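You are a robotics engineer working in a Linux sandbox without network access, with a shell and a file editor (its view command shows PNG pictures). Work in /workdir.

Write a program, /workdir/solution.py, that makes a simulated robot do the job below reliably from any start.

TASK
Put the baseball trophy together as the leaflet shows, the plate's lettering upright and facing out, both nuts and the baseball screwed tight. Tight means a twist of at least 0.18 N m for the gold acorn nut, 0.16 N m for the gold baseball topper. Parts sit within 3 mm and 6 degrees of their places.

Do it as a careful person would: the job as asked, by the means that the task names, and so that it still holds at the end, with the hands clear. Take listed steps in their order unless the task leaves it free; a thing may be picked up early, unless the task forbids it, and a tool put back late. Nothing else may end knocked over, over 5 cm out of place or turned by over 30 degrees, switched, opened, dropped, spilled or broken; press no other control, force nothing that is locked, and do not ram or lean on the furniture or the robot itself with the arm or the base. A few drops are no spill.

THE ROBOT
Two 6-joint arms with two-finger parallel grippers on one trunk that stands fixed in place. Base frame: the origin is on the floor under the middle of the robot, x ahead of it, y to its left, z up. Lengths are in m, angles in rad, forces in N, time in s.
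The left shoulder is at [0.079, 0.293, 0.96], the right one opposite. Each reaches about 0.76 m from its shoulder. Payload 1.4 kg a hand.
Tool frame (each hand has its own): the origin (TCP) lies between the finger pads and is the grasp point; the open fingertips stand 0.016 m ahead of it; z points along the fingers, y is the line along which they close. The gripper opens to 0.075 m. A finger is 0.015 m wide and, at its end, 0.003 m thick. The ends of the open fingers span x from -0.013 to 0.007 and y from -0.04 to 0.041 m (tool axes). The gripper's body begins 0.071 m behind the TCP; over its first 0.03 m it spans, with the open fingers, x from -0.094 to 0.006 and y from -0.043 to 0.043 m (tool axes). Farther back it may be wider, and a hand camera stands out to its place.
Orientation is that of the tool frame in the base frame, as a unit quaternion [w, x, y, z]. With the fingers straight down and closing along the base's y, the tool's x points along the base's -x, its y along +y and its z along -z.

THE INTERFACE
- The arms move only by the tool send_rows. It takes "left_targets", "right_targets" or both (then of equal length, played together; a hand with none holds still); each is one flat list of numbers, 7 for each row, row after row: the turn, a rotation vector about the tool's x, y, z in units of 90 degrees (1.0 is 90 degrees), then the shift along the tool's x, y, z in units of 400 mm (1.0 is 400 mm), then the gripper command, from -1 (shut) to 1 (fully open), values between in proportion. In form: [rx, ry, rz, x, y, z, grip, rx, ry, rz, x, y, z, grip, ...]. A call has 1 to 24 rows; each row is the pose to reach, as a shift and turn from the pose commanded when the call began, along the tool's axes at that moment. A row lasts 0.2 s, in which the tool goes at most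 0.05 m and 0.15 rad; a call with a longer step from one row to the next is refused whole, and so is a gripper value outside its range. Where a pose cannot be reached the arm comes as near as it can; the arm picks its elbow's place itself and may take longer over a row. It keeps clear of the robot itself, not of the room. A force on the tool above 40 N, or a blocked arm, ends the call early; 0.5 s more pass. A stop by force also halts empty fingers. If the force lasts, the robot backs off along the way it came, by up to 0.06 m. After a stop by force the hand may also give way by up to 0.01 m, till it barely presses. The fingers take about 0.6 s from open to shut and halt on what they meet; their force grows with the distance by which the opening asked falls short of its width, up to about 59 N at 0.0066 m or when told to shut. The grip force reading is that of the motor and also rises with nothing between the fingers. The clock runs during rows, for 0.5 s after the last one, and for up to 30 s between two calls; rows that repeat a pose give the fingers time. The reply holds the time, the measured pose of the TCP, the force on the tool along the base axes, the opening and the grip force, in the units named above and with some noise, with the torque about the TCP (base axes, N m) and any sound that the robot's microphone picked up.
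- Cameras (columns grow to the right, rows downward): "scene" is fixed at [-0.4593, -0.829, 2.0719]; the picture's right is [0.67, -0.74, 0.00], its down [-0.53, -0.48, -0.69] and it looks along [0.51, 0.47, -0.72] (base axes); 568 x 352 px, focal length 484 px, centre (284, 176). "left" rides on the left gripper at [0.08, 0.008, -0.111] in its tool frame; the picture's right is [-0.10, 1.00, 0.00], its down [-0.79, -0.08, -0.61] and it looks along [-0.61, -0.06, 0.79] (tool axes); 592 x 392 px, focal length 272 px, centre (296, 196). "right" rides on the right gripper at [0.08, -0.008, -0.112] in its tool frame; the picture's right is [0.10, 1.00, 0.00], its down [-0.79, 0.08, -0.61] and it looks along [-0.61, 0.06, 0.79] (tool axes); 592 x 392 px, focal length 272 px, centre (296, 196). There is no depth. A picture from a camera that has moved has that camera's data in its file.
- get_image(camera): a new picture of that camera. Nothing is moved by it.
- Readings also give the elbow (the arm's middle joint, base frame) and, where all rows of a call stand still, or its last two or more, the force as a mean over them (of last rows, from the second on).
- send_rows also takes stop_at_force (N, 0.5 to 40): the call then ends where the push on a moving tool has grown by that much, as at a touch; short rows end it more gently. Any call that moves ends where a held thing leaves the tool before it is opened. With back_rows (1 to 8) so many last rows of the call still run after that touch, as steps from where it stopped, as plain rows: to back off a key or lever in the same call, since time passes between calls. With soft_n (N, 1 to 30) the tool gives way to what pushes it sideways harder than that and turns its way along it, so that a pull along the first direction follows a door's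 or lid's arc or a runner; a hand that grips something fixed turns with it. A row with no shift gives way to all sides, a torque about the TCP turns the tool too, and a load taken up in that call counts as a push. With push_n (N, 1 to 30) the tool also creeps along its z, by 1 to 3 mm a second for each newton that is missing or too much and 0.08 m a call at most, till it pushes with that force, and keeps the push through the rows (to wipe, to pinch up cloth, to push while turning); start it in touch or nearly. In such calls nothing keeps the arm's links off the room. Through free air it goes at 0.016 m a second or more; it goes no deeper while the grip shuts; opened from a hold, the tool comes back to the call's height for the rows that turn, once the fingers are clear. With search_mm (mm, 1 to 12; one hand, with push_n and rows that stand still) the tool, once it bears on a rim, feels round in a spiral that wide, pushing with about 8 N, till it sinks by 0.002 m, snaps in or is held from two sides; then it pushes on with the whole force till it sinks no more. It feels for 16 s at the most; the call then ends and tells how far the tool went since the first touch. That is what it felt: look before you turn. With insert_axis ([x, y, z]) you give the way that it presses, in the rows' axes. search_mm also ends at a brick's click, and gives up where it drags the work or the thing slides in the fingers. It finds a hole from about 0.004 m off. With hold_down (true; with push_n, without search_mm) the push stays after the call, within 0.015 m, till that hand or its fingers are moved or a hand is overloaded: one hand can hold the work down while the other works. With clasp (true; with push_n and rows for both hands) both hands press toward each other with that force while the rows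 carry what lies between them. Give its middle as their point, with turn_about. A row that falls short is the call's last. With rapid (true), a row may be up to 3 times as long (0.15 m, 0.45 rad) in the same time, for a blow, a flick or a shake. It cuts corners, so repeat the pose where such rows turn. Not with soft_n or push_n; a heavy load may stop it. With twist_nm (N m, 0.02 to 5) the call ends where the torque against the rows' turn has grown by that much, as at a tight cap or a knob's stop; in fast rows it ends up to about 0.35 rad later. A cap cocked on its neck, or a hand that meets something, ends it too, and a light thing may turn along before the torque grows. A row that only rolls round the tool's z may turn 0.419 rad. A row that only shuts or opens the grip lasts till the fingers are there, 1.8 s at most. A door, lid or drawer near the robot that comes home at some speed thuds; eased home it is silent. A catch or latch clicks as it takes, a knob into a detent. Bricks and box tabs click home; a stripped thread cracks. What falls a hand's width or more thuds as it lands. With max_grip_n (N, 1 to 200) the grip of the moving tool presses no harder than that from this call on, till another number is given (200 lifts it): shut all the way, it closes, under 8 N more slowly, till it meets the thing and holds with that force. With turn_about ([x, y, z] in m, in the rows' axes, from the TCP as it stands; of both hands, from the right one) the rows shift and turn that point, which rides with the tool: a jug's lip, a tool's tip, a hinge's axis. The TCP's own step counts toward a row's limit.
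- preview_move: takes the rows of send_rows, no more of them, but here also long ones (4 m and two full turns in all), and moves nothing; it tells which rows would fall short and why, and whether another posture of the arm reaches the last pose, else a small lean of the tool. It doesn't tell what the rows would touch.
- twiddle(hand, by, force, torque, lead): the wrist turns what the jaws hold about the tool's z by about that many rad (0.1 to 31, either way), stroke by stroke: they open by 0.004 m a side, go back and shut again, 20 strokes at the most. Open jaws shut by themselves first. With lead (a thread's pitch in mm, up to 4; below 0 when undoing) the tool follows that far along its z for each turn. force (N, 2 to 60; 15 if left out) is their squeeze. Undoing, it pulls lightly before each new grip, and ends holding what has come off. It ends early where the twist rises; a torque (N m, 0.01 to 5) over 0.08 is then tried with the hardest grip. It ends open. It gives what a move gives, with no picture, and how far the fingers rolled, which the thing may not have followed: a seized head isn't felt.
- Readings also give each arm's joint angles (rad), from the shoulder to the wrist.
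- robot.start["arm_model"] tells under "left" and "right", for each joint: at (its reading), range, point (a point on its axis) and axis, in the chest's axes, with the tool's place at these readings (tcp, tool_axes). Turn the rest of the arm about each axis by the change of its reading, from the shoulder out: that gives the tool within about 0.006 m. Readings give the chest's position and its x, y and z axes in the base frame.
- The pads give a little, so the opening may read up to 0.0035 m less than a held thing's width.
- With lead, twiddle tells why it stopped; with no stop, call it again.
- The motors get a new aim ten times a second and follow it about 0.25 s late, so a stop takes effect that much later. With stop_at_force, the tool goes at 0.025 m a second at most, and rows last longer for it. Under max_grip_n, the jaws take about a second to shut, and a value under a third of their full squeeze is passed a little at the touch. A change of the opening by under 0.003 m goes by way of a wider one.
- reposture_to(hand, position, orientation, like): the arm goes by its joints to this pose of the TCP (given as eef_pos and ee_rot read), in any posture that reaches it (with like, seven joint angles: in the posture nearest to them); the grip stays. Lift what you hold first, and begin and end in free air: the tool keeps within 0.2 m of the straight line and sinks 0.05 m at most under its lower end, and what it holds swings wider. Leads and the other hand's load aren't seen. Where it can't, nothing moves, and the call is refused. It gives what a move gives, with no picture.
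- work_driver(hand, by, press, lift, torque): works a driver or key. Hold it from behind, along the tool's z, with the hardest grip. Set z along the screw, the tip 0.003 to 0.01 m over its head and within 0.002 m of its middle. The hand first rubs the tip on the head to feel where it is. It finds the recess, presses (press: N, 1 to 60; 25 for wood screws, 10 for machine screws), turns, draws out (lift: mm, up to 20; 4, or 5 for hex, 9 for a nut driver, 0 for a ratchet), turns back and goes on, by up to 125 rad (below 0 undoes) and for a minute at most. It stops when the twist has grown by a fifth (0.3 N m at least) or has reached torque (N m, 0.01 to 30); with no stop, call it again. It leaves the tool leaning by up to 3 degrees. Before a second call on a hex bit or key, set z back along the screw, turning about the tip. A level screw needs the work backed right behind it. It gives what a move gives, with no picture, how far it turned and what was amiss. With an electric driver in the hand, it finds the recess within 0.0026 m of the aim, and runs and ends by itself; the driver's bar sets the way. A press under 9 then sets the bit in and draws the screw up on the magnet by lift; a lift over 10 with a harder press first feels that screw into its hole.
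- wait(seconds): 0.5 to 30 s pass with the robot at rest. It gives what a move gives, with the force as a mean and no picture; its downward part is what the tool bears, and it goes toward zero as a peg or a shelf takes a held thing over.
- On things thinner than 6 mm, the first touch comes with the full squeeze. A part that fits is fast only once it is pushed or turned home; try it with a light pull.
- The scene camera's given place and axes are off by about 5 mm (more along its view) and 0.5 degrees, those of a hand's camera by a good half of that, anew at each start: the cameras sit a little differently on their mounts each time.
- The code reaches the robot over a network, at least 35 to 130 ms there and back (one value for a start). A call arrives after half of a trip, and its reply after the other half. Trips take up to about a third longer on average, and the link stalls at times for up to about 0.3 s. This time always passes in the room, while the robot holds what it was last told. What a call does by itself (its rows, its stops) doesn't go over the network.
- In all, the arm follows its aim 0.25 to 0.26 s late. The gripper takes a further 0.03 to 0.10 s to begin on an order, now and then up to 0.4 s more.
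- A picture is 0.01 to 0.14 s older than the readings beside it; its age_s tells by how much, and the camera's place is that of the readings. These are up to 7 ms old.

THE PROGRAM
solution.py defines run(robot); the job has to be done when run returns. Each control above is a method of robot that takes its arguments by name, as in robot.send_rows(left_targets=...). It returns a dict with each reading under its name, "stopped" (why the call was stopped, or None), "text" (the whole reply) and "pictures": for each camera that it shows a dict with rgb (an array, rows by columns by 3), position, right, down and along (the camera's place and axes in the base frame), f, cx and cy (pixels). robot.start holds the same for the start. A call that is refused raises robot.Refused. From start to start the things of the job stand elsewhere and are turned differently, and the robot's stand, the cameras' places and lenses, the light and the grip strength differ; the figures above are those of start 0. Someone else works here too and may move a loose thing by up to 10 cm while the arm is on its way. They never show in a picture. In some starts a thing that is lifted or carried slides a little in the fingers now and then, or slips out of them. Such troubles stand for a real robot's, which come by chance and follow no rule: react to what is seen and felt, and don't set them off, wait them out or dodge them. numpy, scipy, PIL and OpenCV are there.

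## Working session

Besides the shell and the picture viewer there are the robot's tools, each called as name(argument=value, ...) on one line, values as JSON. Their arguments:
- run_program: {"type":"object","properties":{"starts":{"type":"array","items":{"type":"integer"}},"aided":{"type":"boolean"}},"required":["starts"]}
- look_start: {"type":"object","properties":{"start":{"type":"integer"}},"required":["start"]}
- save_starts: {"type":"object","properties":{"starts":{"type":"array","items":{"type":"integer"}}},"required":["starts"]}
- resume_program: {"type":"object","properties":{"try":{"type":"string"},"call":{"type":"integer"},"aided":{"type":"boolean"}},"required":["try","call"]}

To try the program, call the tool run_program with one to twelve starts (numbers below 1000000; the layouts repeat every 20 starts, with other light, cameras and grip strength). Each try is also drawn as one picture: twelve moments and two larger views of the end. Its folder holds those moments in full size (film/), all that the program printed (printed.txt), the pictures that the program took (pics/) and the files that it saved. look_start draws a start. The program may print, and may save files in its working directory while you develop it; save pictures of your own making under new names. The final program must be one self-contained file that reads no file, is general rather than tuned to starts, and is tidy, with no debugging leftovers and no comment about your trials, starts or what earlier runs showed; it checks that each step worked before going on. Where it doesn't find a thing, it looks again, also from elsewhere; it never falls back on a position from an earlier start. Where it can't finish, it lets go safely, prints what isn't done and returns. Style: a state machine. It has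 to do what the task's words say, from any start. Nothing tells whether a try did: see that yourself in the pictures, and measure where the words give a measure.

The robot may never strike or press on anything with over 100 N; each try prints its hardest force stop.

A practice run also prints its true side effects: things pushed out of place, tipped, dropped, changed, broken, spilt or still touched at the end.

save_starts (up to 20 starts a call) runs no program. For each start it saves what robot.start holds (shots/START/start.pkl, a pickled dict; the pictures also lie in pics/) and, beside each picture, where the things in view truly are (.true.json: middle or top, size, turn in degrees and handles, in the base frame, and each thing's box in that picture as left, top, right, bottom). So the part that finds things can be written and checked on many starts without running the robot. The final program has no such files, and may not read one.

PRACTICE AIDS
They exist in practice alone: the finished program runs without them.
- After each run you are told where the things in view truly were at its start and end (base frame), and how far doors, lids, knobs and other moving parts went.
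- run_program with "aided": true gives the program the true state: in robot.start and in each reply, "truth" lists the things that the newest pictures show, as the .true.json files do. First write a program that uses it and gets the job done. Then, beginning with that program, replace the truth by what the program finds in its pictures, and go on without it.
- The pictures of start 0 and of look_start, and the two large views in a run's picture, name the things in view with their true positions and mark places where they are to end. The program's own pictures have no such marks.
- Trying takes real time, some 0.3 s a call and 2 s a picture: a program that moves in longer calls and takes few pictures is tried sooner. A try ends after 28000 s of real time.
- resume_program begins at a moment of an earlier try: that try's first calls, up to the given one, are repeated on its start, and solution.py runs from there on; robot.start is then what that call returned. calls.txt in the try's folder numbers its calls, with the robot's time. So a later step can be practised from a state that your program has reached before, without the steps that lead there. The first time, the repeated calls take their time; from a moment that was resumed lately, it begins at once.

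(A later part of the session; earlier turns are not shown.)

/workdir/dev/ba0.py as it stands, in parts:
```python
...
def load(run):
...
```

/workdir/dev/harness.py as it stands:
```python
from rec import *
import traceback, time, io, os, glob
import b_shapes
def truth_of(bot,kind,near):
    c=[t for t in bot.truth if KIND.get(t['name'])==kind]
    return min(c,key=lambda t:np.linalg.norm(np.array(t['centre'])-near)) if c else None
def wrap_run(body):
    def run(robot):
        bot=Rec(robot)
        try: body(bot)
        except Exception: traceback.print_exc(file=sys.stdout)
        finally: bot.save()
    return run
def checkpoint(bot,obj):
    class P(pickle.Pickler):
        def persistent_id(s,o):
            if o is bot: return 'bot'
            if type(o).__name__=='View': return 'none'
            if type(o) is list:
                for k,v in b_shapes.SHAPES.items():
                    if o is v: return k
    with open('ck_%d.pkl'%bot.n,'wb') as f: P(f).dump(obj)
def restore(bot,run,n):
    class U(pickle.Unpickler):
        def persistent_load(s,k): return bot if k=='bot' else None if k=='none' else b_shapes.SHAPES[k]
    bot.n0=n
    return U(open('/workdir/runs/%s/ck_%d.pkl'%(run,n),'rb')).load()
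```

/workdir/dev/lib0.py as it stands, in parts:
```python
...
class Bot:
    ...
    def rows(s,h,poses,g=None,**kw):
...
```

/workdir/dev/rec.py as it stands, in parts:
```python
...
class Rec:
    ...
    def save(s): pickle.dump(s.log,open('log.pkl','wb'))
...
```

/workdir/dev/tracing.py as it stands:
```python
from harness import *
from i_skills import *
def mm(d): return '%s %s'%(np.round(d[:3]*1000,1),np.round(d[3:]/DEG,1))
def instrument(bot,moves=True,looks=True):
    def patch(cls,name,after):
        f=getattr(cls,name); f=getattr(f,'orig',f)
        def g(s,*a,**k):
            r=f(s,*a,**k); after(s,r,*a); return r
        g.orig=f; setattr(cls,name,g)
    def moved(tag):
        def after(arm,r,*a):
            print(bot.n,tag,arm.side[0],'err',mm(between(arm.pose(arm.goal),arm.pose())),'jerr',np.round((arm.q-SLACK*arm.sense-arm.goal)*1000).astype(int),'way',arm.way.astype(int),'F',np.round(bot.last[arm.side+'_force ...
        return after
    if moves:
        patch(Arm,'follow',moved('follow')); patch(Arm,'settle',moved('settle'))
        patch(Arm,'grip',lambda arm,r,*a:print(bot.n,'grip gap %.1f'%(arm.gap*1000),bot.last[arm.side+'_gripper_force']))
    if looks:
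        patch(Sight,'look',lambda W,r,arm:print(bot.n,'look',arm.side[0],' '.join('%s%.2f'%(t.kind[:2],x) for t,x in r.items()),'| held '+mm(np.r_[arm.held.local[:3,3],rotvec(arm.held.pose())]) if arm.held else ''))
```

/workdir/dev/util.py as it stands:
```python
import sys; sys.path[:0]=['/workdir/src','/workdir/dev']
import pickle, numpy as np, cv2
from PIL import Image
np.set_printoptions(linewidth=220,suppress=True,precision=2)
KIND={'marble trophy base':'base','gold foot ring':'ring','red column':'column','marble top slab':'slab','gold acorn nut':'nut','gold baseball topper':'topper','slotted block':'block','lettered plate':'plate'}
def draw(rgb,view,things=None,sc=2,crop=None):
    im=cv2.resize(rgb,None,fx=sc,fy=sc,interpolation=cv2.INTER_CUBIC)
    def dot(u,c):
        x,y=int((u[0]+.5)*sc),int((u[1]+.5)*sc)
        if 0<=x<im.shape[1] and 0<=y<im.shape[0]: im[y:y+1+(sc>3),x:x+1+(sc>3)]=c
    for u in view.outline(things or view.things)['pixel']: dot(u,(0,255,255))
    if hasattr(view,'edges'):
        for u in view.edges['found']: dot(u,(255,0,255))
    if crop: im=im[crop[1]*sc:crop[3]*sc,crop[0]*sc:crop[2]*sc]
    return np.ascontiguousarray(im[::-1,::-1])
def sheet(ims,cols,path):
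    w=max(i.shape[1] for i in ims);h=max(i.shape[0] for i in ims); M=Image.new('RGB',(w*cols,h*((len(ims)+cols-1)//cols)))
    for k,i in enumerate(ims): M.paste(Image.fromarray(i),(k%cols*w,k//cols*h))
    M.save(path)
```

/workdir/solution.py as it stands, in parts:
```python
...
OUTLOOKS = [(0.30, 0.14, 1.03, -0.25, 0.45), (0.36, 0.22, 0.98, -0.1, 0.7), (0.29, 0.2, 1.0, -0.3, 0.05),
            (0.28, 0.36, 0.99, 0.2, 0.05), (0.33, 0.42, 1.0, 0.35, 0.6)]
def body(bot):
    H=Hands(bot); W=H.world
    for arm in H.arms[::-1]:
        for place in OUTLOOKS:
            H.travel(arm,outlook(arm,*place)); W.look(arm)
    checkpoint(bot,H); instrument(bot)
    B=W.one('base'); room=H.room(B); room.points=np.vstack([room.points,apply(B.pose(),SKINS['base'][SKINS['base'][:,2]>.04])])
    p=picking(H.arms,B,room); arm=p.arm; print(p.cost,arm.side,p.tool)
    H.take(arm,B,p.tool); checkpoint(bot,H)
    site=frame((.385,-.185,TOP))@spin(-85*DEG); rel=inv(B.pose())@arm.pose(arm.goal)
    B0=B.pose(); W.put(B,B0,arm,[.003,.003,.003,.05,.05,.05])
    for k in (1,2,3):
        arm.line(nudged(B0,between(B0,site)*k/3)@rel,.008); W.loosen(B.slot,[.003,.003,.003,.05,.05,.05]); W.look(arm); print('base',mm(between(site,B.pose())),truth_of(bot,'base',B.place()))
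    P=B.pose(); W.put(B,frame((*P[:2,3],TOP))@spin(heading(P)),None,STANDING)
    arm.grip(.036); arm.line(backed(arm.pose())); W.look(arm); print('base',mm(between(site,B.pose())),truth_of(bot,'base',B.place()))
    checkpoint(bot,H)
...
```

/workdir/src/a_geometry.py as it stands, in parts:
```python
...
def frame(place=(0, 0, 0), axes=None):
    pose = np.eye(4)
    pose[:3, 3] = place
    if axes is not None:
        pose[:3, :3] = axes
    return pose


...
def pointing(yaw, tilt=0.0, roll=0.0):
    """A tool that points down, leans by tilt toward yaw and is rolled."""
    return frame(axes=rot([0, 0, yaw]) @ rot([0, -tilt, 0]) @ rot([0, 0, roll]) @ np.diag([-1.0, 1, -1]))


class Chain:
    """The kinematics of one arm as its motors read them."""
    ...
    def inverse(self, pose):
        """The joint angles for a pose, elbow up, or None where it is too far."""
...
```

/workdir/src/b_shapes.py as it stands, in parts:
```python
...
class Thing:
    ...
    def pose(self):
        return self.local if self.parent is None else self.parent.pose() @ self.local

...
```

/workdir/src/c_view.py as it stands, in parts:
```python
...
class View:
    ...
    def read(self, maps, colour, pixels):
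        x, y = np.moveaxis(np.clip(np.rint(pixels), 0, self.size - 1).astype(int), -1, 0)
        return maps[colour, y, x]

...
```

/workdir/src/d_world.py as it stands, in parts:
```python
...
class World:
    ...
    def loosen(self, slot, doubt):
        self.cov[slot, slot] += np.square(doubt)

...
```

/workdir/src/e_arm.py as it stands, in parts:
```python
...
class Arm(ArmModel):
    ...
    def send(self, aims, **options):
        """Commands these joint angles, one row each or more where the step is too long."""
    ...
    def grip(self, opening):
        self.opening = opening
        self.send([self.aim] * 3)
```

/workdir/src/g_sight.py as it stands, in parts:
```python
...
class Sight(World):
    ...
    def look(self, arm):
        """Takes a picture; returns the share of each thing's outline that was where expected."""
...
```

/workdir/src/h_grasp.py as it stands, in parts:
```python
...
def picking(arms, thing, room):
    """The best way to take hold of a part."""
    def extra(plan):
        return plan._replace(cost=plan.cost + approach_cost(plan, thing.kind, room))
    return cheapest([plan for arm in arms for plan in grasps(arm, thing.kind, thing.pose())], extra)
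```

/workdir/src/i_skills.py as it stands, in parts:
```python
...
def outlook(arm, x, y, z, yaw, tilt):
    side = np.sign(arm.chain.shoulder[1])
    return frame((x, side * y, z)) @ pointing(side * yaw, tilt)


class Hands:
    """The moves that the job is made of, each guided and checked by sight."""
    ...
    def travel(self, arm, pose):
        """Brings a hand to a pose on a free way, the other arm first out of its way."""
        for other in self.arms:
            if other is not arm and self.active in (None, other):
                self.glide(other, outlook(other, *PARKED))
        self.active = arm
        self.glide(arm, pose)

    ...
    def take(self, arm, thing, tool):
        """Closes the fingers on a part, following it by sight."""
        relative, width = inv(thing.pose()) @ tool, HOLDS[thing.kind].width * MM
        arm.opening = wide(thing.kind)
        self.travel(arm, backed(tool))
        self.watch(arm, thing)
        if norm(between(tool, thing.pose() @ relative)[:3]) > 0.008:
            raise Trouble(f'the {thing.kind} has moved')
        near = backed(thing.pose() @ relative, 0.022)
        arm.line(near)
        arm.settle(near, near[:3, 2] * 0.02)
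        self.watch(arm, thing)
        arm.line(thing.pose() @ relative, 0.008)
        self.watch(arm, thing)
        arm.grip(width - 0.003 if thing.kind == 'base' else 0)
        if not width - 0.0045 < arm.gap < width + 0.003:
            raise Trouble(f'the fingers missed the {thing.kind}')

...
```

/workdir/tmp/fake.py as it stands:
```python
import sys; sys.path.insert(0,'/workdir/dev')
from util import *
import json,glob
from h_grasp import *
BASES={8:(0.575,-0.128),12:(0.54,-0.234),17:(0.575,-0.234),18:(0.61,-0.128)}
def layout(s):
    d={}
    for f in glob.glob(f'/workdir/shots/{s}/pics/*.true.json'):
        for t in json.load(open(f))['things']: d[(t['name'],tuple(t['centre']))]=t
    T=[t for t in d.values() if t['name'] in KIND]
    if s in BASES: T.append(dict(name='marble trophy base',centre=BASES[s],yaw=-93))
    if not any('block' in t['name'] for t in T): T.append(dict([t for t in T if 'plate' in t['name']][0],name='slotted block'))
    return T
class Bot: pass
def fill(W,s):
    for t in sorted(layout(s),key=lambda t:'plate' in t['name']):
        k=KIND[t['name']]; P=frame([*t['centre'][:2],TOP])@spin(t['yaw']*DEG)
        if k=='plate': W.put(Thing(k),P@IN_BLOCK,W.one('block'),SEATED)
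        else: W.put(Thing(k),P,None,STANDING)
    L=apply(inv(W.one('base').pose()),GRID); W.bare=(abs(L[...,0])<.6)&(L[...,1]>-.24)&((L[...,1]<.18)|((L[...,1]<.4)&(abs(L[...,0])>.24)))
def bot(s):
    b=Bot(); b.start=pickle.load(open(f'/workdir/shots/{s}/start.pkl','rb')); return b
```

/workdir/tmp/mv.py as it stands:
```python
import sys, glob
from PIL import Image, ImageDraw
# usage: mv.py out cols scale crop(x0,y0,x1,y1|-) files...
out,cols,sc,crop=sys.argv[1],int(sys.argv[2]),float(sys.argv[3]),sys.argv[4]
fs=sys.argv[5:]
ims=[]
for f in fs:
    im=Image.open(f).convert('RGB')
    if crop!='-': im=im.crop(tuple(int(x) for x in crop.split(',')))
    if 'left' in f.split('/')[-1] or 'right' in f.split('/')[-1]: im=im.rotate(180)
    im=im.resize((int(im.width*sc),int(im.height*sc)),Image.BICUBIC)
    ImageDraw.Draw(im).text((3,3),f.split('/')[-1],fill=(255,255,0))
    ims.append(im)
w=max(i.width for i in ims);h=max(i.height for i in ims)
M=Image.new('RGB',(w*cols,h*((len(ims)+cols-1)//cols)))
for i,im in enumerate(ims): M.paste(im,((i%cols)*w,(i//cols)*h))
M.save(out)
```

View /workdir/tmp/a.png

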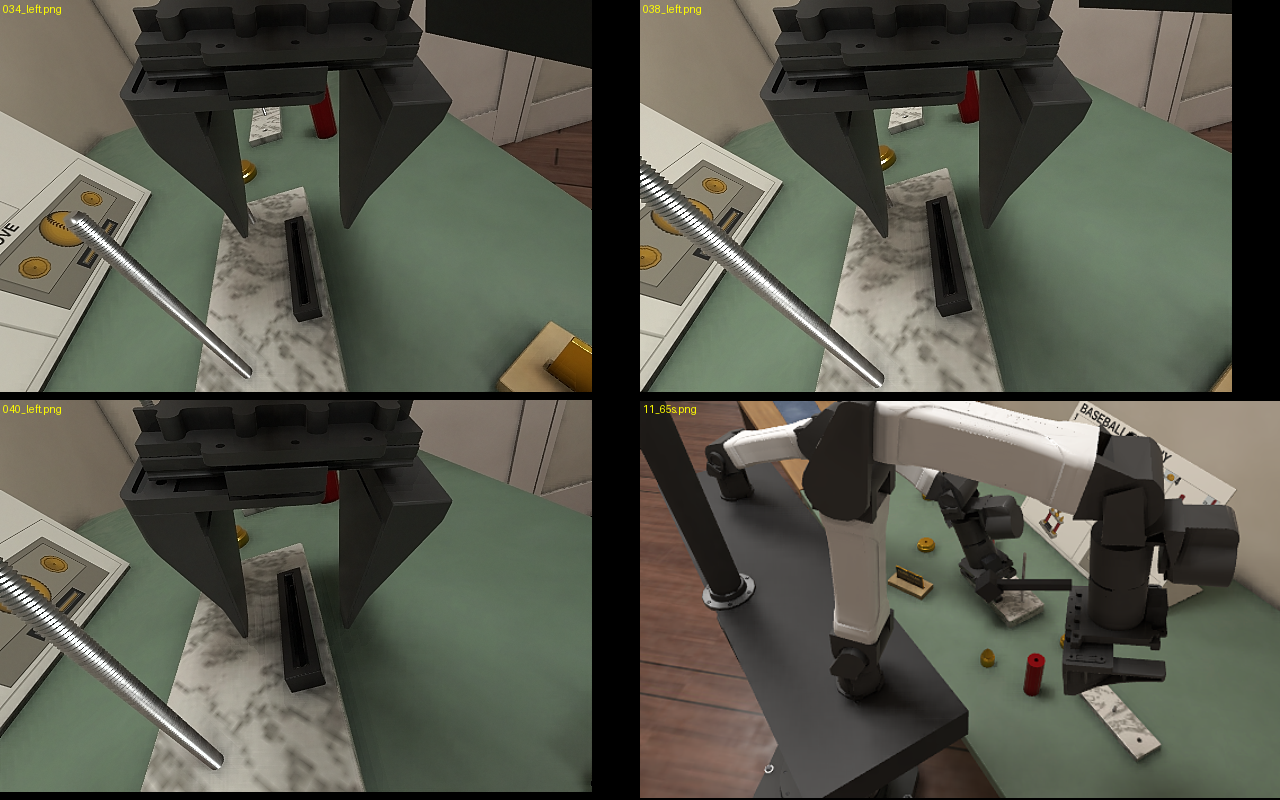

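```bash
cd /workdir; python3 - <<'E'
p='src/i_skills.py'; s=open(p).read()
s=s.replace("""        arm.grip(width - 0.003 if thing.kind == 'base' else 0)
        if not width - 0.0045 < arm.gap < width + 0.003:
""","""        arm.grip(width if thing.kind == 'base' else 0)
        if not width - 0.0045 < arm.gap < width + (0.012 if thing.kind == 'base' else 0.003):
""")
open(p,'w').write(s)
s=open('solution.py').read()
s=s.replace("""    H=Hands(bot); W=H.world
    for arm in H.arms[::-1]:
        for place in OUTLOOKS:
            H.travel(arm,outlook(arm,*place)); W.look(arm)
    checkpoint(bot,H); instrument(bot)
""","""    H=restore(bot,'011_start16',22); W=H.world; instrument(bot)
""").replace("picking(H.arms,","picking(H.arms[:1],")
open('solution.py','w').write(s)
E
```

```text
(no output)
```

resume_program(try="011_start16", call=22, aided=true)

```text
start 16: the program ran to its end; ended at 63 s after 11 calls; force stops 0; side effects: tr base is still touched; picture: runs/012_start16/film.png
truly, at the start (base frame, m): lettered plate middle [0.286, -0.038, 0.744], turned -67.0 degrees; gold foot ring middle [0.383, 0.056, 0.728], turned 62.0 degrees; red column middle [0.5, -0.027, 0.762], turned 62.0 degrees; gold foot ring middle [0.46, -0.351, 0.728], turned 31.0 degrees; red column middle [0.331, -0.389, 0.762], turned -89.0 degrees; marble top slab middle [0.412, -0.507, 0.733], turned -95.0 degrees; gold acorn nut middle [0.554, 0.052, 0.74], turned 52.0 degrees; gold acorn nut middle [0.302, -0.296, 0.74], turned -144.0 degrees; gold baseball topper middle [0.498, 0.228, 0.763], turned -95.0 degrees; slotted block middle [0.286, -0.038, 0.726], turned -67.0 degrees; marble trophy base middle [0.433, -0.162, 0.796], turned -93.0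 degrees; leaflet middle [0.713, -0.184, 0.853], turned -95.0 degrees
truly, at the end (base frame, m): lettered plate middle [0.286, -0.038, 0.744], turned -67.0 degrees; gold foot ring middle [0.383, 0.056, 0.728], turned 62.0 degrees; red column middle [0.5, -0.027, 0.762], turned 62.0 degrees; gold foot ring middle [0.46, -0.351, 0.728], turned 31.0 degrees; red column middle [0.331, -0.389, 0.762], turned -89.0 degrees; marble top slab middle [0.412, -0.507, 0.733], turned -95.0 degrees; gold acorn nut middle [0.554, 0.052, 0.74], turned 52.0 degrees; gold acorn nut middle [0.302, -0.296, 0.74], turned -144.0 degrees; gold baseball topper middle [0.498, 0.228, 0.763], turned -95.0 degrees; marble trophy base middle [0.43, -0.162, 0.796], turned -92.0 degrees; slotted block middle [0.286, -0.038, 0.726], turned -67.0 degrees; leaflet middle [0.713, -0.184, 0.853], turned -95.0 degrees; folded grey jeans middle [0.48, 0.607, 0.76], turned -92.0 degrees; folded grey jeans middle [0.488, 0.608, 0.733], turned -95.0 degrees
3.206040330445111 right [[ 0.02 -0.96  0.26  0.4 ]
 [-0.97  0.05  0.25 -0.16]
 [-0.25 -0.26 -0.93  0.76]
 [ 0.    0.    0.    1.  ]]
24 follow r err [-3.3  1.  -2.7] [0.1 0.2 0.2] jerr [  5   0  13 -10  -4   2] way [ 1  1  1 -1 -1  1] F [1. 0. 0.]
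25 look r ba0.58 ri1.00 bl0.91 
26 follow r err [-0.6  0.7 -1.4] [-0.2  0.1 -0.2] jerr [ 5  6 -2  0  5  7] way [ 1  1 -1 -1  1  1] F [-2. -1.  2.]
27 settle r err [0.6 1.1 0.2] [0.1 0.  0.1] jerr [ 1  2 -4  1 -2  1] way [ 1  1 -1 -1  1  1] F [-2. -2.  1.]
28 look r ba0.58 ri1.00 bl0.97 
29 follow r err [-0.9 -0.6 -0.5] [-0.1  0.1 -0.2] jerr [ 0  0  3 -1  2  3] way [ 1  1 -1 -1  1  1] F [-2. -3.  1.]
30 look r ba0.66 bl0.97 
31 grip gap 22.7 56.7
  ! 32 send_rows stopped in row 4 (right hand): the held thing left the tool; the commanded pose is now the measured one {}
  ! 33 reposture_to stopped (right hand): the held thing left the tool; the commanded pose is now the measured one {}
Traceback (most recent call last):
  File "/workdir/dev/harness.py", line 10, in run
    try: body(bot)
         ~~~~^^^^^
  File "solution.py", line 13, in body
    arm.line(nudged(B0,between(B0,site)*k/3)@rel,.008); W.loosen(B.slot,[.003,.003,.003,.05,.05,.05]); W.look(arm); print('base',mm(between(site,B.pose())),truth_of(bot,'base',B.place()))
    ~~~~~~~~^^^^^^^^^^^^^^^^^^^^^^^^^^^^^^^^^^^^^^^^^^
  File "/workdir/src/e_arm.py", line 75, in line
    return self.follow([self.angles(nudged(start, change * (i + 1) / count)) for i in range(count)])
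           ~~~~~~~~~~~^^^^^^^^^^^^^^^^^^^^^^^^^^^^^^^^^^^^^^^^^^^^^^^^^^^^^^^^^^^^^^^^^^^^^^^^^^^^^^
  File "/workdir/dev/tracing.py", line 8, in g
    r=f(s,*a,**k); after(s,r,*a); return r
  File "/workdir/src/e_arm.py", line 68, in follow
    return self.send(aims + aims[-1:], **options)
           ~~~~~~~~~^^^^^^^^^^^^^^^^^^^^^^^^^^^^^
  File "/workdir/src/e_arm.py", line 45, in send
    raise Trouble(f'the {self.side} arm was held up')
a_geometry.Trouble: the right arm was held up
```

```bash
cd /workdir; ls runs/012_start16/pics runs/012_start16/film; tail -12 runs/012_start16/calls.txt; python3 - <<'E'
import pickle
L=pickle.load(open('/workdir/runs/012_start16/log.pkl','rb'))
for n,a,r in L[-3:]: print(n,r['text'][:900],'\n')
E
python3 tmp/mv.py tmp/a.png 2 1 - $(ls runs/012_start16/pics/*right.png | tail -3) $(ls runs/012_start16/film/* | tail -1)
```

```text
runs/012_start16/film:
00_0s.png
01_6s.png
02_12s.png
03_20s.png
04_26s.png
05_33s.png
06_33s.png
07_39s.png
08_49s.png
09_56s.png
10_62s.png
11_63s.png

runs/012_start16/pics:
029_right.json
029_right.png
033_right.json
033_right.png
037_right.json
037_right.png
039_right.json
039_right.png
22 42.5 s get_image
23 49.3 s send_rows
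24 52.1 s send_rows
25 52.2 s get_image
26 54.3 s send_rows
27 56.3 s send_rows
28 56.5 s get_image
29 58.4 s send_rows
30 58.5 s get_image
31 60.6 s send_rows
32 62.1 s send_rows
33 63.1 s reposture_to
send_rows time_s: 60.6
left_eef_pos: [0.2623, 0.5325, 1.001]
left_ee_rot: [0.077, -0.396, 0.914, 0.045]
left_force: [0.1, -1.0, -0.9]
left_mean force: [-0.98, -1.39, -0.72]
left_moment: [-0.02, -0.02, -0.01]
left_finger_gap: 0.0751
left_gripper_force: 0.1
left_joint angles: [-0.843, 0.145, 0.0, 1.571, 1.248, 1.588, -0.026]
left_elbow: [0.0984, 0.3425, 1.2196]
right_eef_pos: [0.3987, -0.159, 0.7561]
right_ee_rot: [0.164, -0.686, 0.709, 0.007]
right_force: [-2.7, -0.9, 4.7]
right_mean force: [-2.32, -1.69, 3.63]
right_moment: [0.08, 0.36, 0.04]
right_finger_gap: 0.0227
right_gripper_force: 56.7
right_joint angles: [0.447, 0.522, 0.0, 2.168, 0.143, 1.454, -1.073]
right_elbow: [0.1941, -0.2343, 1.1859]
right joints allow a turn about the tool's z of: [3.316, -0.873]
chest position: [-0.0002, -0.0001, 0.9599]
chest axes: [[1.0, 0.0, 0.0001], [0.0, 1.0, 0.0], [-0.0001, 0.0, 1.0]] 

send_rows time_s: 62.1
left_eef_pos: [0.2626, 0.5323, 1.0011]
left_ee_rot: [0.077, -0.396, 0.914, 0.045]
left_force: [-0.2, 0.5, -0.1]
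left_moment: [0.0, -0.01, 0.0]
left_finger_gap: 0.0751
left_gripper_force: 0.0
left_joint angles: [-0.841, 0.143, 0.0, 1.571, 1.248, 1.587, -0.026]
left_elbow: [0.0984, 0.3425, 1.2196]
right_eef_pos: [0.3909, -0.1612, 0.7598]
right_ee_rot: [-0.191, 0.698, -0.69, -0.013]
right_force: [0.8, 0.4, -0.9]
right_moment: [0.0, 0.24, -0.06]
right_finger_gap: 0.0165
right_gripper_force: 18.3
right_joint angles: [0.435, 0.466, 0.0, 2.264, 0.059, 1.415, -1.121]
right_elbow: [0.1845, -0.2435, 1.1955]
right joints allow a turn about the tool's z of: [3.316, -0.873]
chest position: [0.0, -0.0001, 0.9599]
chest axes: [[1.0, 0.0, -0.0001], [0.0, 1.0, 0.0], [0.0001, 0.0, 1.0]]
stopped in row 4 (right hand): the held thing left the tool; the commanded pose is now the measured one 

reposture_to time_s: 63.1
left_eef_pos: [0.2627, 0.5322, 1.0011]
left_ee_rot: [0.077, -0.396, 0.914, 0.045]
left_force: [-0.5, 0.2, 0.3]
left_moment: [-0.01, -0.01, 0.01]
left_finger_gap: 0.0751
left_gripper_force: 0.0
left_joint angles: [-0.841, 0.143, 0.0, 1.571, 1.248, 1.587, -0.026]
left_elbow: [0.0984, 0.3425, 1.2196]
right_eef_pos: [0.3961, -0.1599, 0.762]
right_ee_rot: [-0.198, 0.698, -0.689, -0.006]
right_force: [-1.7, -0.8, 0.0]
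right_moment: [0.02, 0.06, -0.03]
right_finger_gap: 0.0176
right_gripper_force: 9.8
right_joint angles: [0.435, 0.464, 0.0, 2.258, 0.045, 1.422, -1.121]
right_elbow: [0.184, -0.2409, 1.1942]
chest position: [-0.0001, -0.0001, 0.9599]
chest axes: [[1.0, 0.0, 0.0], [0.0, 1.0, 0.0], [0.0, 0.0, 1.0]]
stopped (right hand): the held thing left the tool; the commanded pose is now the measured one 
```

View /workdir/tmp/a.png

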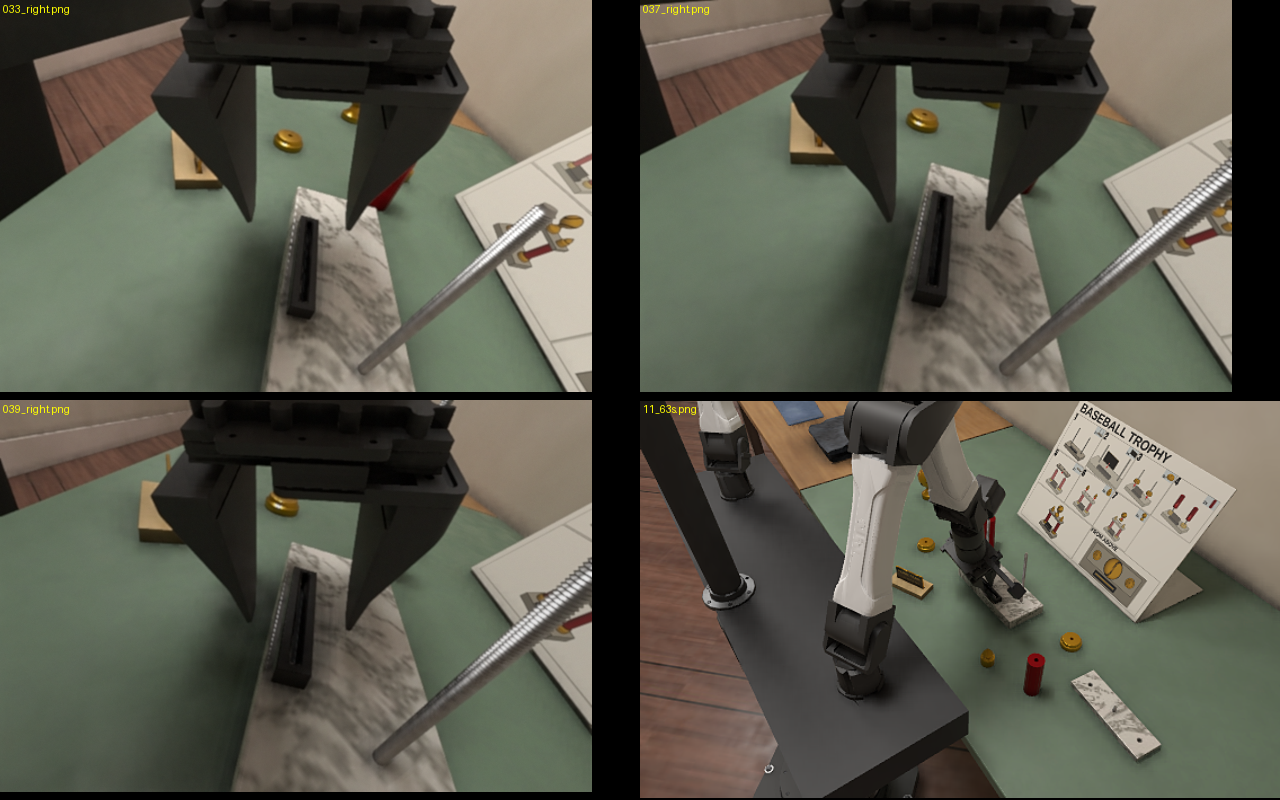

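```bash
cd /workdir; cat > solution.py <<'E'
import sys; sys.path.insert(0,'/workdir/dev')
from tracing import *
def body(bot):
    H=restore(bot,'011_start16',22); W=H.world; arm=H.arms[0]; out=[]
    for x,y,z in ((.38,-.2,.92),(.45,-.15,.9),(.33,-.25,.85)):
        H.travel(arm,frame((x,y,z+.03))@pointing(0.2))
        q0=arm.goal.copy(); rows=[]
        sg=np.array([1,1,-1,1,1,1])
        for d in [-40,-40]+list(range(-34,45,6))+list(range(38,-45,-6))+[-40,0,0,40,0,40,20,10,5,0]:
            arm.send([q0+sg*d*MM]); rows.append(np.r_[d,(arm.q-q0)*sg*1000])
        out.append(rows); arm.goal=q0
        print(x,y,z,q0); print(np.round(np.array(rows).T).astype(int))
    np.save('fr.npy',np.array(out))
run=wrap_run(body)
E
```

```text
(no output)
```

resume_program(try="011_start16", call=22)

```text
start 16: the program ran to its end; ended at 149 s after 123 calls; force stops 0; side effects: none; picture: runs/013_start16/film.png
truly, at the start (base frame, m): lettered plate middle [0.286, -0.038, 0.744], turned -67.0 degrees; gold foot ring middle [0.383, 0.056, 0.728], turned 62.0 degrees; red column middle [0.5, -0.027, 0.762], turned 62.0 degrees; gold foot ring middle [0.46, -0.351, 0.728], turned 31.0 degrees; red column middle [0.331, -0.389, 0.762], turned -89.0 degrees; marble top slab middle [0.412, -0.507, 0.733], turned -95.0 degrees; gold acorn nut middle [0.554, 0.052, 0.74], turned 52.0 degrees; gold acorn nut middle [0.302, -0.296, 0.74], turned -144.0 degrees; gold baseball topper middle [0.498, 0.228, 0.763], turned -95.0 degrees; slotted block middle [0.286, -0.038, 0.726], turned -67.0 degrees; marble trophy base middle [0.433, -0.162, 0.796], turned -93.0 degrees; leaflet middle [0.713, -0.184, 0.853], turned -95.0 degrees
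truly, at the end (base frame, m): lettered plate middle [0.286, -0.038, 0.744], turned -67.0 degrees; gold foot ring middle [0.383, 0.056, 0.728], turned 62.0 degrees; gold foot ring middle [0.46, -0.351, 0.728], turned 31.0 degrees; red column middle [0.331, -0.389, 0.762], turned -89.0 degrees; marble top slab middle [0.412, -0.507, 0.733], turned -95.0 degrees; gold acorn nut middle [0.302, -0.296, 0.74], turned -144.0 degrees; gold baseball topper middle [0.498, 0.228, 0.763], turned -95.0 degrees; marble trophy base middle [0.433, -0.162, 0.796], turned -93.0 degrees; slotted block middle [0.286, -0.038, 0.726], turned -67.0 degrees; folded grey jeans middle [0.48, 0.607, 0.76], turned -92.0 degrees; folded grey jeans middle [0.488, 0.608, 0.733], turned -95.0 degrees; leaflet middle [0.713, -0.184, 0.853], turned -95.0 degrees
  18  20  29  38  39  38  31  29  26  18   6  -1  -6  -8 -15 -24 -25 -34 -34  -5  -5  34   6  32  24  14  13   5]]
0.45 -0.15 0.9 [0.35 0.83 0.86 1.48 1.57 0.15]
[[-40 -40 -34 -28 -22 -16 -10  -4   2   8  14  20  26  32  38  44  38  32  26  20  14   8   2  -4 -10 -16 -22 -28 -34 -40 -40   0   0  40   0  40  20  10   5   0]
 [-32 -32 -32 -28 -26 -20 -15  -8  -4   3   9  14  21  27  35  42  39  38  31  28  20  14   6   1  -5 -11 -16 -25 -27 -33 -34  -7  -7  37   4  36  27  15  12   7]
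 [-18 -18 -22 -21 -21 -20 -20 -18 -11  -4   1  11  14  17  25  32  32  33  31  31  33  27  24  17   9   9   0  -3 -18 -23 -20 -15 -16  29  24  26  25  23  20  18]
 [-31 -30 -36 -34 -33 -28 -29 -22 -11  -1   5  15  18  20  27  36  39  38  33  33  34  17  15  11   1   4  -9  -8 -28 -30 -26 -11 -13  37  24  34  27  14   9   8]
 [-37 -36 -30 -31 -26 -25 -25 -16  -7   3   8  17  22  24  31  37  35  35  31  29  29  14  13   8   0   1 -11 -13 -31 -33 -30  -7  -8  38  16  35  21  11   7   6]
 [-30 -28 -30 -27 -26 -25 -20 -10  -8  -2   5   7  18  21  31  38  35  35  29  32  21  16   9   5  -3 -11 -11 -21 -21 -27 -28  -7  -7  35   5  33  22  19  14  11]
 [-32 -32 -32 -30 -30 -24 -21  -8  -2   3   9  14  19  23  32  37  38  36  30  29  23  17   8   5  -1 -13 -16 -25 -25 -31 -32  -5  -5  36   4  33  22  19   8   7]]
0.33 -0.25 0.85 [ 0.19  0.26  1.94  0.97  1.57 -0.01]
[[-40 -40 -34 -28 -22 -16 -10  -4   2   8  14  20  26  32  38  44  38  32  26  20  14   8   2  -4 -10 -16 -22 -28 -34 -40 -40   0   0  40   0  40  20  10   5   0]
 [-32 -31 -32 -30 -25 -19 -10  -7   1   5  10  19  24  28  37  39  39  36  33  26  20  13   8   3  -4  -8 -16 -23 -30 -34 -35  -2  -1  36   8  38  28  19  11  10]
 [-29 -31 -28 -27 -28 -26 -18 -13  -4   1   8  11  19  25  27  32  33  33  35  31  30  26  11   8   5  -6  -8 -14 -18 -26 -25 -15 -14  30  18  28  26  24  19  16]
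 [-31 -33 -30 -29 -30 -28 -19 -16  -7  -1   6   9  18  24  25  29  32  33  34  26  26  21   9   4  -1 -13 -11 -18 -23 -33 -32 -17 -17  29  11  26  24  21  14  11]
 [-33 -36 -32 -31 -31 -26 -17 -12  -6   0  11  12  21  28  28  35  36  34  34  25  25  17   7   2  -3 -15 -13 -18 -25 -36 -35 -11 -11  33   4  32  23  18  13  10]
 [-26 -23 -30 -28 -26 -20 -15 -11  -6   1   6  14  19  22  31  32  32  32  31  28  22  15  11   3  -1  -5 -11 -19 -26 -32 -32  -2  -2  29   6  34  26  21  14  12]
 [-30 -29 -30 -30 -23 -19 -12 -11  -5   5  10  20  22  24  34  34  34  37  34  29  23  17   6   5  -2  -6 -12 -21 -26 -30 -31   0   1  31   8  41  28  20  14  12]]
```

```bash
cd /workdir; head -9 runs/013_start16/printed.txt; cat > tmp/t16.py <<'E'
from fake import *
L=pickle.load(open('/workdir/runs/013_start16/log.pkl','rb'))
b=bot(16); ch={h:Chain(b.start,h) for h in ('left','right')}
np.set_printoptions(precision=5)
print(L[5][2]['right_ee_rot'],L[5][2]['right_eef_pos'],L[5][2]['right_joint angles'])
J=np.array([r['left_joint angles'] for n,a,r in L[3:]]); P=np.array([r['left_eef_pos'] for n,a,r in L[3:]]); Q=np.array([r['left_ee_rot'] for n,a,r in L[3:]])
print(J.std(0)*1000,P.std(0)*1000,Q.std(0)*1000); print(np.round((J[:25]-J.mean(0)).T*1000).astype(int)); print(np.round((P[:25]-P.mean(0)).T*10000).astype(int))
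D=[]
for n,a,r in L[3:]:
    w,*x=r['right_ee_rot']; q=ch['right'].inverse(frame(r['right_eef_pos'],Rotation.from_quat([*x,w]).as_matrix())); D.append(q-np.array(r['right_joint angles'])[Chain.JOINTS])
print(np.mean(D,0)*1000,np.std(D,0)*1000)
print([r['time_s'] for n,a,r in L[3:20]])
E
cd tmp; python3 t16.py
```

```text
0.38 -0.2 0.92 [0.29 0.44 1.42 1.32 1.57 0.09]
[[-40 -40 -34 -28 -22 -16 -10  -4   2   8  14  20  26  32  38  44  38  32  26  20  14   8   2  -4 -10 -16 -22 -28 -34 -40 -40   0   0  40   0  40  20  10   5   0]
 [-33 -34 -34 -31 -26 -22 -13 -10  -4   5   9  19  22  25  32  42  38  37  30  26  22  14   7   1  -6 -10 -17 -26 -29 -34 -35  -3  -3  35   8  35  26  16  14   4]
 [-25 -28 -27 -27 -25 -25 -23 -20  -7  -1   5   5  15  18  24  35  35  35  35  31  31  20   9  11   5   3  -6 -13 -23 -27 -27 -13 -12  30  13  28  27  23  22  14]
 [-34 -37 -36 -37 -33 -28 -25 -22  -6  -1   6   6  16  16  22  36  36  35  35  24  26  13   1   5   2  -2 -12 -19 -26 -33 -34 -10  -8  29   5  34  31  12  12   9]
 [-36 -38 -36 -34 -29 -23 -23 -16  -4   3  11   9  18  21  24  36  35  35  32  20  22  12   2   5  -2  -5 -14 -19 -28 -36 -37  -5  -5  34   1  37  26  12  13   6]
 [-30 -32 -32 -32 -25 -25 -15 -12  -8   2   5  17  17  20  27  41  37  37  30  27  25  17  11   5  -3  -7 -15 -22 -25 -29 -29  -3  -3  33  11  34  22  18  16   9]
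 [-33 -34 -34 -33 -28 -26 -19  -8  -2   5   9  18  18  20  29  38  39  38  31  29  26  18   6  -1  -6  -8 -15 -24 -25 -34 -34  -5  -5  34   6  32  24  14  13   5]]
0.45 -0.15 0.9 [0.35 0.83 0.86 1.48 1.57 0.15]
[-0.005, -0.1, 0.995, 0.017] [0.3784, -0.2062, 0.9491] [0.262, 0.41, 0.0, 1.452, 1.285, 1.536, 0.061]
[0.57496 1.45628 0.      1.95685 0.97479 0.35758 0.8327 ] [0.13051 0.30803 0.08973] [0.49985 0.19903 0.49985 0.53687]
[[ 2  2  2  2  2  2  2  2  2  2  2  0  0  0  0  0  0  0  0  0  0  0  0  0  0]
 [-3 -3 -3 -3 -3 -3 -3 -3 -3 -3 -3 -3 -3 -3 -3 -1 -1 -1 -1 -1 -1 -1 -1 -1 -1]
 [ 0  0  0  0  0  0  0  0  0  0  0  0  0  0  0  0  0  0  0  0  0  0  0  0  0]
 [ 4  4  4  4  4  4  4  4  4  4  4  4  4  4  4  4  2  2  2  2  2  2  2  2  2]
 [-1 -1 -1 -1 -1 -1 -1 -1 -1 -1 -1 -1 -1 -1 -1 -1 -1 -1 -1 -1 -1 -1 -1 -1 -1]
 [ 0  0  0  0  0  0  0  0  0  0  0  0  0  0  0  0  0  0  0  0  0  0  0  0  0]
 [-2 -2 -2 -2 -2 -2 -2 -2 -2 -2 -2 -2 -2 -2 -2 -2 -2 -2 -2 -2 -2 -2 -2 -2 -2]]
[[-2 -2 -2 -2 -2 -2 -2 -2 -2 -2 -2 -2 -2 -2 -2 -2 -2 -1 -2 -2 -1 -2 -1 -2 -2]
 [-7 -7 -7 -6 -6 -6 -6 -5 -5 -5 -5 -5 -5 -4 -4 -4 -4 -4 -4 -4 -5 -4 -4 -4 -4]
 [-2 -2 -1 -1 -1 -1 -1 -1 -1 -1 -1  0  0  0  0  0  0  0  0 -2 -2 -2 -2 -1 -1]]
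[ 0.30592  0.63293 -1.55245  0.9913  -0.02705  0.08208] [0.83195 1.1476  1.73744 1.38328 0.97196 0.99526]
[47.4, 48.2, 49.0, 49.8, 50.6, 51.5, 52.3, 53.1, 53.9, 54.7, 55.5, 56.3, 57.1, 57.9, 58.8, 59.6, 60.4]
```

```bash
cd /workdir; cat > tmp/t17.py <<'E'
from fake import *
L=pickle.load(open('/workdir/runs/013_start16/log.pkl','rb'))
b=bot(16); ch=Chain(b.start,'right')
ds=[-40,-40]+list(range(-34,45,6))+list(range(38,-45,-6))+[-40,0,0,40,0,40,20,10,5,0]
sg=np.array([1,1,-1,1,1,1])
R=[r for n,a,r in L if n=='send_rows']
R=R[2:42]
P=np.array([r['right_eef_pos'] for r in R]); J=np.array([r['right_joint angles'] for r in R])[:,Chain.JOINTS]
print(np.array(ds)); print(np.round((J-J[[1,15]].mean(0))*sg*1000).astype(int).T)
np.set_printoptions(precision=1,linewidth=300)
print(np.diff(P,axis=0).T*1000)
print([ [round(x,3) for x in r['right_ee_rot']] for r in R[:12]])
print(L[5][1])
E
cd tmp; python3 t17.py
```

```text
[-40 -40 -34 -28 -22 -16 -10  -4   2   8  14  20  26  32  38  44  38  32  26  20  14   8   2  -4 -10 -16 -22 -28 -34 -40 -40   0   0  40   0  40  20  10   5   0]
[[-36 -36 -32 -29 -25 -15 -11  -6   3   8  17  20  24  31  39  36  36  29  24  20  11   6  -1  -8 -11 -18 -27 -32 -36 -36  -4  -4  34   6  32  25  15  13   3  60]
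 [-31 -31 -31 -31 -29 -27 -24 -13  -6  -1   3  10  16  21  30  30  30  30  28  26  16   7   7  -1  -1 -10 -19 -29 -31 -31 -17 -17  26  10  24  23  19  19  10 388]
 [-36 -36 -34 -34 -27 -25 -22 -10  -1   4   8  15  17  23  36  36  36  34  25  25  13   4   4  -1  -3 -11 -20 -29 -32 -32 -10 -10  29   6  32  30  13  13  10 551]
 [-35 -35 -31 -30 -23 -21 -14  -5   3  10  10  17  23  26  37  35  35  31  23  23  12   5   5  -2  -4 -12 -19 -30 -35 -35  -2  -4  33   2  37  26  14  14   7 164]
 [-37 -35 -35 -28 -28 -18 -14 -12   0   3  12  14  17  26  36  35  35  28  24  22  14   9   2  -5  -9 -18 -26 -28 -33 -33  -5  -5  29   9  31  21  16  14   7   7]
 [-37 -37 -35 -31 -28 -21 -10  -5   3   5  14  16  19  26  35  37  37  30  26  23  16   3  -3  -9 -10 -17 -24 -28 -38 -37  -7  -7  31   5  30  21  12  10   2  56]]
[[ -0.2  -0.8  -0.7  -0.4   0.   -1.    0.5  -0.9  -0.4  -0.2   0.   -1.1   0.4  -0.1   0.6   0.    1.    0.4   0.4  -0.2  -0.2   0.7   1.2   0.    0.3   0.2   0.5   0.8   0.   -3.8   0.2  -2.8   3.9  -3.3   2.3  -0.4   0.    1.7  67.8]
 [  0.1   0.7   0.5   1.5   1.7   0.8   1.8   1.1   1.    1.9   0.8   0.6   1.7   1.5  -0.7  -0.5  -1.   -0.9  -1.2  -1.8  -1.7  -1.2  -0.9  -0.9  -1.2  -2.1  -0.7  -1.2  -0.1   6.6   0.2   7.8  -5.7   5.4  -0.6  -3.4  -0.4  -1.9  48. ]
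 [  0.1   0.    0.    1.4   0.    0.   -0.3  -0.4  -0.2  -0.3  -0.3  -1.   -0.3  -0.2  -0.1   0.   -0.4  -1.5   0.6   0.4   0.3   0.3   1.   -0.4   0.7   0.6   0.9  -0.2  -0.2   1.8   0.   -3.9  -1.    3.   -1.   -3.2   0.4   1.5 -18.4]]
[[-0.003, -0.099, 0.995, 0.017], [-0.004, -0.099, 0.995, 0.017], [-0.005, -0.1, 0.995, 0.017], [-0.007, -0.1, 0.995, 0.013], [-0.007, -0.101, 0.995, 0.013], [-0.006, -0.102, 0.995, 0.008], [-0.009, -0.098, 0.995, 0.006], [-0.013, -0.098, 0.995, 0.003], [-0.016, -0.099, 0.995, -0.003], [-0.019, -0.099, 0.995, -0.005], [-0.017, -0.1, 0.995, -0.011], [-0.021, -0.101, 0.995, -0.012]]
{'right_targets': [0.004054116943509019, 0.0036991633993912402, 0.00013130112008969295, 0.00024690999897561405, 0.0031078761128403715, 0.0011282707516960255, 1.0]}
```

```bash
cd /workdir; cat > solution.py <<'E'
import sys; sys.path.insert(0,'/workdir/dev')
from tracing import *
def body(bot):
    H=restore(bot,'011_start16',22); W=H.world; arm=H.arms[0]; out=[]
    P=frame((.40,-.2,.90))@pointing(0.2)
    H.travel(arm,P); W.look(arm)
    q0=arm.goal.copy(); rows=[]
    sg=np.array([1,1,-1,1,1,1])
    for d in [-40]+list(range(-34,45,6))+list(range(38,-22,-6)):
        arm.send([q0+sg*d*MM]); qr=arm.q.copy(); W.loosen(arm.slot[12:18],WOBBLE*2); W.look(arm)
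        rows.append((d,qr,arm.q.copy(),arm.pose(),arm.sense.copy()))
    pickle.dump((q0,rows,arm.offsets,arm.stand,arm.chain),open('fr.pkl','wb'))
run=wrap_run(body)
E
```

```text
(no output)
```

resume_program(try="011_start16", call=22)

```text
start 16: the program ran to its end; ended at 78 s after 52 calls; force stops 0; side effects: none; picture: runs/014_start16/film.png
truly, at the start (base frame, m): lettered plate middle [0.286, -0.038, 0.744], turned -67.0 degrees; gold foot ring middle [0.383, 0.056, 0.728], turned 62.0 degrees; red column middle [0.5, -0.027, 0.762], turned 62.0 degrees; gold foot ring middle [0.46, -0.351, 0.728], turned 31.0 degrees; red column middle [0.331, -0.389, 0.762], turned -89.0 degrees; marble top slab middle [0.412, -0.507, 0.733], turned -95.0 degrees; gold acorn nut middle [0.554, 0.052, 0.74], turned 52.0 degrees; gold acorn nut middle [0.302, -0.296, 0.74], turned -144.0 degrees; gold baseball topper middle [0.498, 0.228, 0.763], turned -95.0 degrees; slotted block middle [0.286, -0.038, 0.726], turned -67.0 degrees; marble trophy base middle [0.433, -0.162, 0.796], turned -93.0 degrees; leaflet middle [0.713, -0.184, 0.853], turned -95.0 degrees
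truly, at the end (base frame, m): lettered plate middle [0.286, -0.038, 0.744], turned -67.0 degrees; gold foot ring middle [0.383, 0.056, 0.728], turned 62.0 degrees; red column middle [0.5, -0.027, 0.762], turned 62.0 degrees; gold foot ring middle [0.46, -0.351, 0.728], turned 31.0 degrees; red column middle [0.331, -0.389, 0.762], turned -89.0 degrees; marble top slab middle [0.412, -0.507, 0.733], turned -95.0 degrees; gold acorn nut middle [0.554, 0.052, 0.74], turned 52.0 degrees; gold acorn nut middle [0.302, -0.296, 0.74], turned -144.0 degrees; gold baseball topper middle [0.498, 0.228, 0.763], turned -95.0 degrees; marble trophy base middle [0.433, -0.162, 0.796], turned -93.0 degrees; slotted block middle [0.286, -0.038, 0.726], turned -67.0 degrees; leaflet middle [0.713, -0.184, 0.853], turned -95.0 degrees; folded grey jeans middle [0.48, 0.607, 0.76], turned -92.0 degrees; folded grey jeans middle [0.488, 0.608, 0.733], turned -95.0 degrees
```

```bash
cd /workdir; cat > tmp/t18.py <<'E'
from fake import *
q0,rows,off,stand,ch=pickle.load(open(glob.glob('/workdir/runs/014*/fr.pkl')[0],'rb'))
sg=np.array([1,1,-1,1,1,1]); np.set_printoptions(precision=1,linewidth=300)
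d=np.array([r[0] for r in rows]); print(d)
qr=np.array([(r[1]-q0)*sg for r in rows])*1000; qp=np.array([(r[2]-q0)*sg for r in rows])*1000
qt=np.array([(ch.inverse(frame(ch.points[0])@inv(stand)@r[3])-off-q0)*sg for r in rows])*1000
for j in range(6):
    print(j); 
    for n,q in (('reply',qr),('pic  ',qp),('true ',qt)): print(' ',n,' '.join('%5.1f'%x for x in q[:,j]-d))
E
cd tmp; python3 t18.py
```

```text
[-40 -34 -28 -22 -16 -10  -4   2   8  14  20  26  32  38  44  38  32  26  20  14   8   2  -4 -10 -16]
0
  reply   7.0   0.6  -0.1  -4.2  -3.7  -6.0  -3.2  -4.4  -5.4  -4.5  -5.1  -6.8  -4.1  -5.6  -3.6   2.0   3.8   8.8   6.5   6.8   6.8   4.6   5.1   5.3   3.4
  pic     6.8   0.8  -1.6  -4.9  -2.9  -6.0  -3.9  -5.4  -5.8  -3.8  -5.2  -6.8  -4.5  -6.1  -5.3  -0.1   2.8   7.7   6.4   6.1   6.6   4.0   4.3   4.3   2.6
  true   10.3   3.9  -2.2  -6.8  -6.2  -9.0  -7.2  -7.6  -8.0  -6.3  -7.2  -9.2  -5.9  -7.4  -6.0   0.1   6.0  11.8  10.0  10.2  10.9   9.7   8.9   8.3   6.5
1
  reply  14.3   7.4   3.4  -2.9  -9.0 -11.8 -11.0 -10.2 -10.1 -14.3 -13.0 -14.7 -18.0  -8.9 -13.3  -6.8  -2.2   3.1   9.2  10.3  15.3  16.2  16.4  10.1  10.6
  pic    14.0   8.1   2.1  -2.8  -8.9 -11.6  -8.8  -9.2  -9.5 -13.8 -12.8 -14.4 -17.5  -7.6 -13.1  -6.8  -1.5   3.9   9.9  11.7  17.0  17.1  17.5   9.9  11.4
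  true   12.6   7.3   0.6  -4.6 -10.0 -14.1 -13.7 -11.3 -11.2 -15.7 -13.7 -14.3 -17.6  -9.9 -14.4  -8.7  -2.7   3.0   8.2  10.2  16.3  17.9  16.3   9.6  12.3
2
  reply   6.2  -1.6  -4.4  -4.8  -9.7 -11.6 -12.2 -11.4 -11.0 -14.3 -13.4 -15.7 -20.3 -10.1 -12.0  -4.8  -1.2   1.8   3.4   1.5   6.6   9.0   7.6   2.7   2.9
  pic     4.5  -1.4  -6.0  -4.3  -9.8 -10.5  -7.8  -9.3  -9.9 -12.5 -12.5 -15.6 -19.5  -8.0 -11.7  -4.7   0.9   3.6   4.0   3.5   8.9  11.2   9.5   2.4   4.0
  true   -0.7  -5.8 -12.0  -9.4 -14.3 -17.6 -18.2 -15.8 -15.6 -18.8 -16.9 -18.8 -23.4 -13.6 -17.3 -11.0  -5.1  -2.1  -2.1  -2.7   3.4   7.9   4.1  -1.8   1.4
3
  reply   3.6  -3.2  -3.9   0.2  -6.2  -2.5  -6.4  -5.9  -6.9 -10.6  -7.6  -9.5 -14.6  -6.4  -9.5  -2.8  -0.3  -0.9  -1.0   1.0   7.5   9.4   8.3   3.3   1.4
  pic     0.7  -4.3  -5.4  -0.5  -6.6  -2.6  -4.1  -4.7  -6.1 -10.0  -8.2  -9.6 -13.7  -5.3  -9.4  -2.9   1.2   1.3   1.0   2.7   9.0  10.1   8.8   2.2   1.7
  true   -3.1  -8.6 -10.6  -5.5 -10.7  -9.3 -13.0 -12.2 -13.2 -17.1 -14.8 -15.9 -21.0 -13.7 -17.9 -11.9  -5.9  -4.6  -6.5  -2.5   3.4   6.2   4.7  -0.6  -0.1
4
  reply   9.9   3.9  -0.7  -5.4  -7.1  -8.6  -5.2  -8.4 -11.3  -9.7  -9.5 -12.5  -9.1 -12.1  -8.4  -2.4   2.2   7.2   7.9  10.3   8.3   7.6   6.7  11.1   8.5
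  pic     9.0   3.5  -1.8  -6.2  -6.8  -8.9  -6.5  -8.3 -11.6  -8.5  -9.4 -12.2  -9.5 -11.0  -8.9  -3.4   1.8   7.0   7.8  10.4   9.1   7.6   6.1  10.3   7.7
  true   10.8   4.5  -1.3  -7.4  -8.7 -10.6  -7.2  -9.9 -13.1 -10.1 -11.2 -14.1 -10.7 -12.6 -10.2  -4.0   2.1   8.2   9.6  12.5  11.6  10.2   8.8  12.3  10.1
5
  reply   9.1   2.7  -2.1  -6.2  -7.7  -4.1  -1.3  -4.4  -7.3  -6.4  -6.8 -10.5  -7.7  -4.8  -2.7   2.9   8.9  13.7   5.3   5.5   7.3   6.9   7.2   9.4   7.3
  pic     7.9   2.1  -3.9  -7.8  -7.3  -3.5  -3.2  -5.8  -6.9  -6.4  -8.1 -10.3  -9.4  -4.4  -3.8   1.7   7.2  13.2   6.0   6.3   8.4   6.7   7.8   9.4   8.3
  true    5.9  -0.4  -6.1 -10.1 -11.1  -6.0  -5.5  -7.8  -9.1  -8.7 -10.6 -13.5 -11.1  -6.8  -4.7   1.7   7.8  13.8   6.8   7.2   9.5   8.7   9.3   9.8   8.6
```

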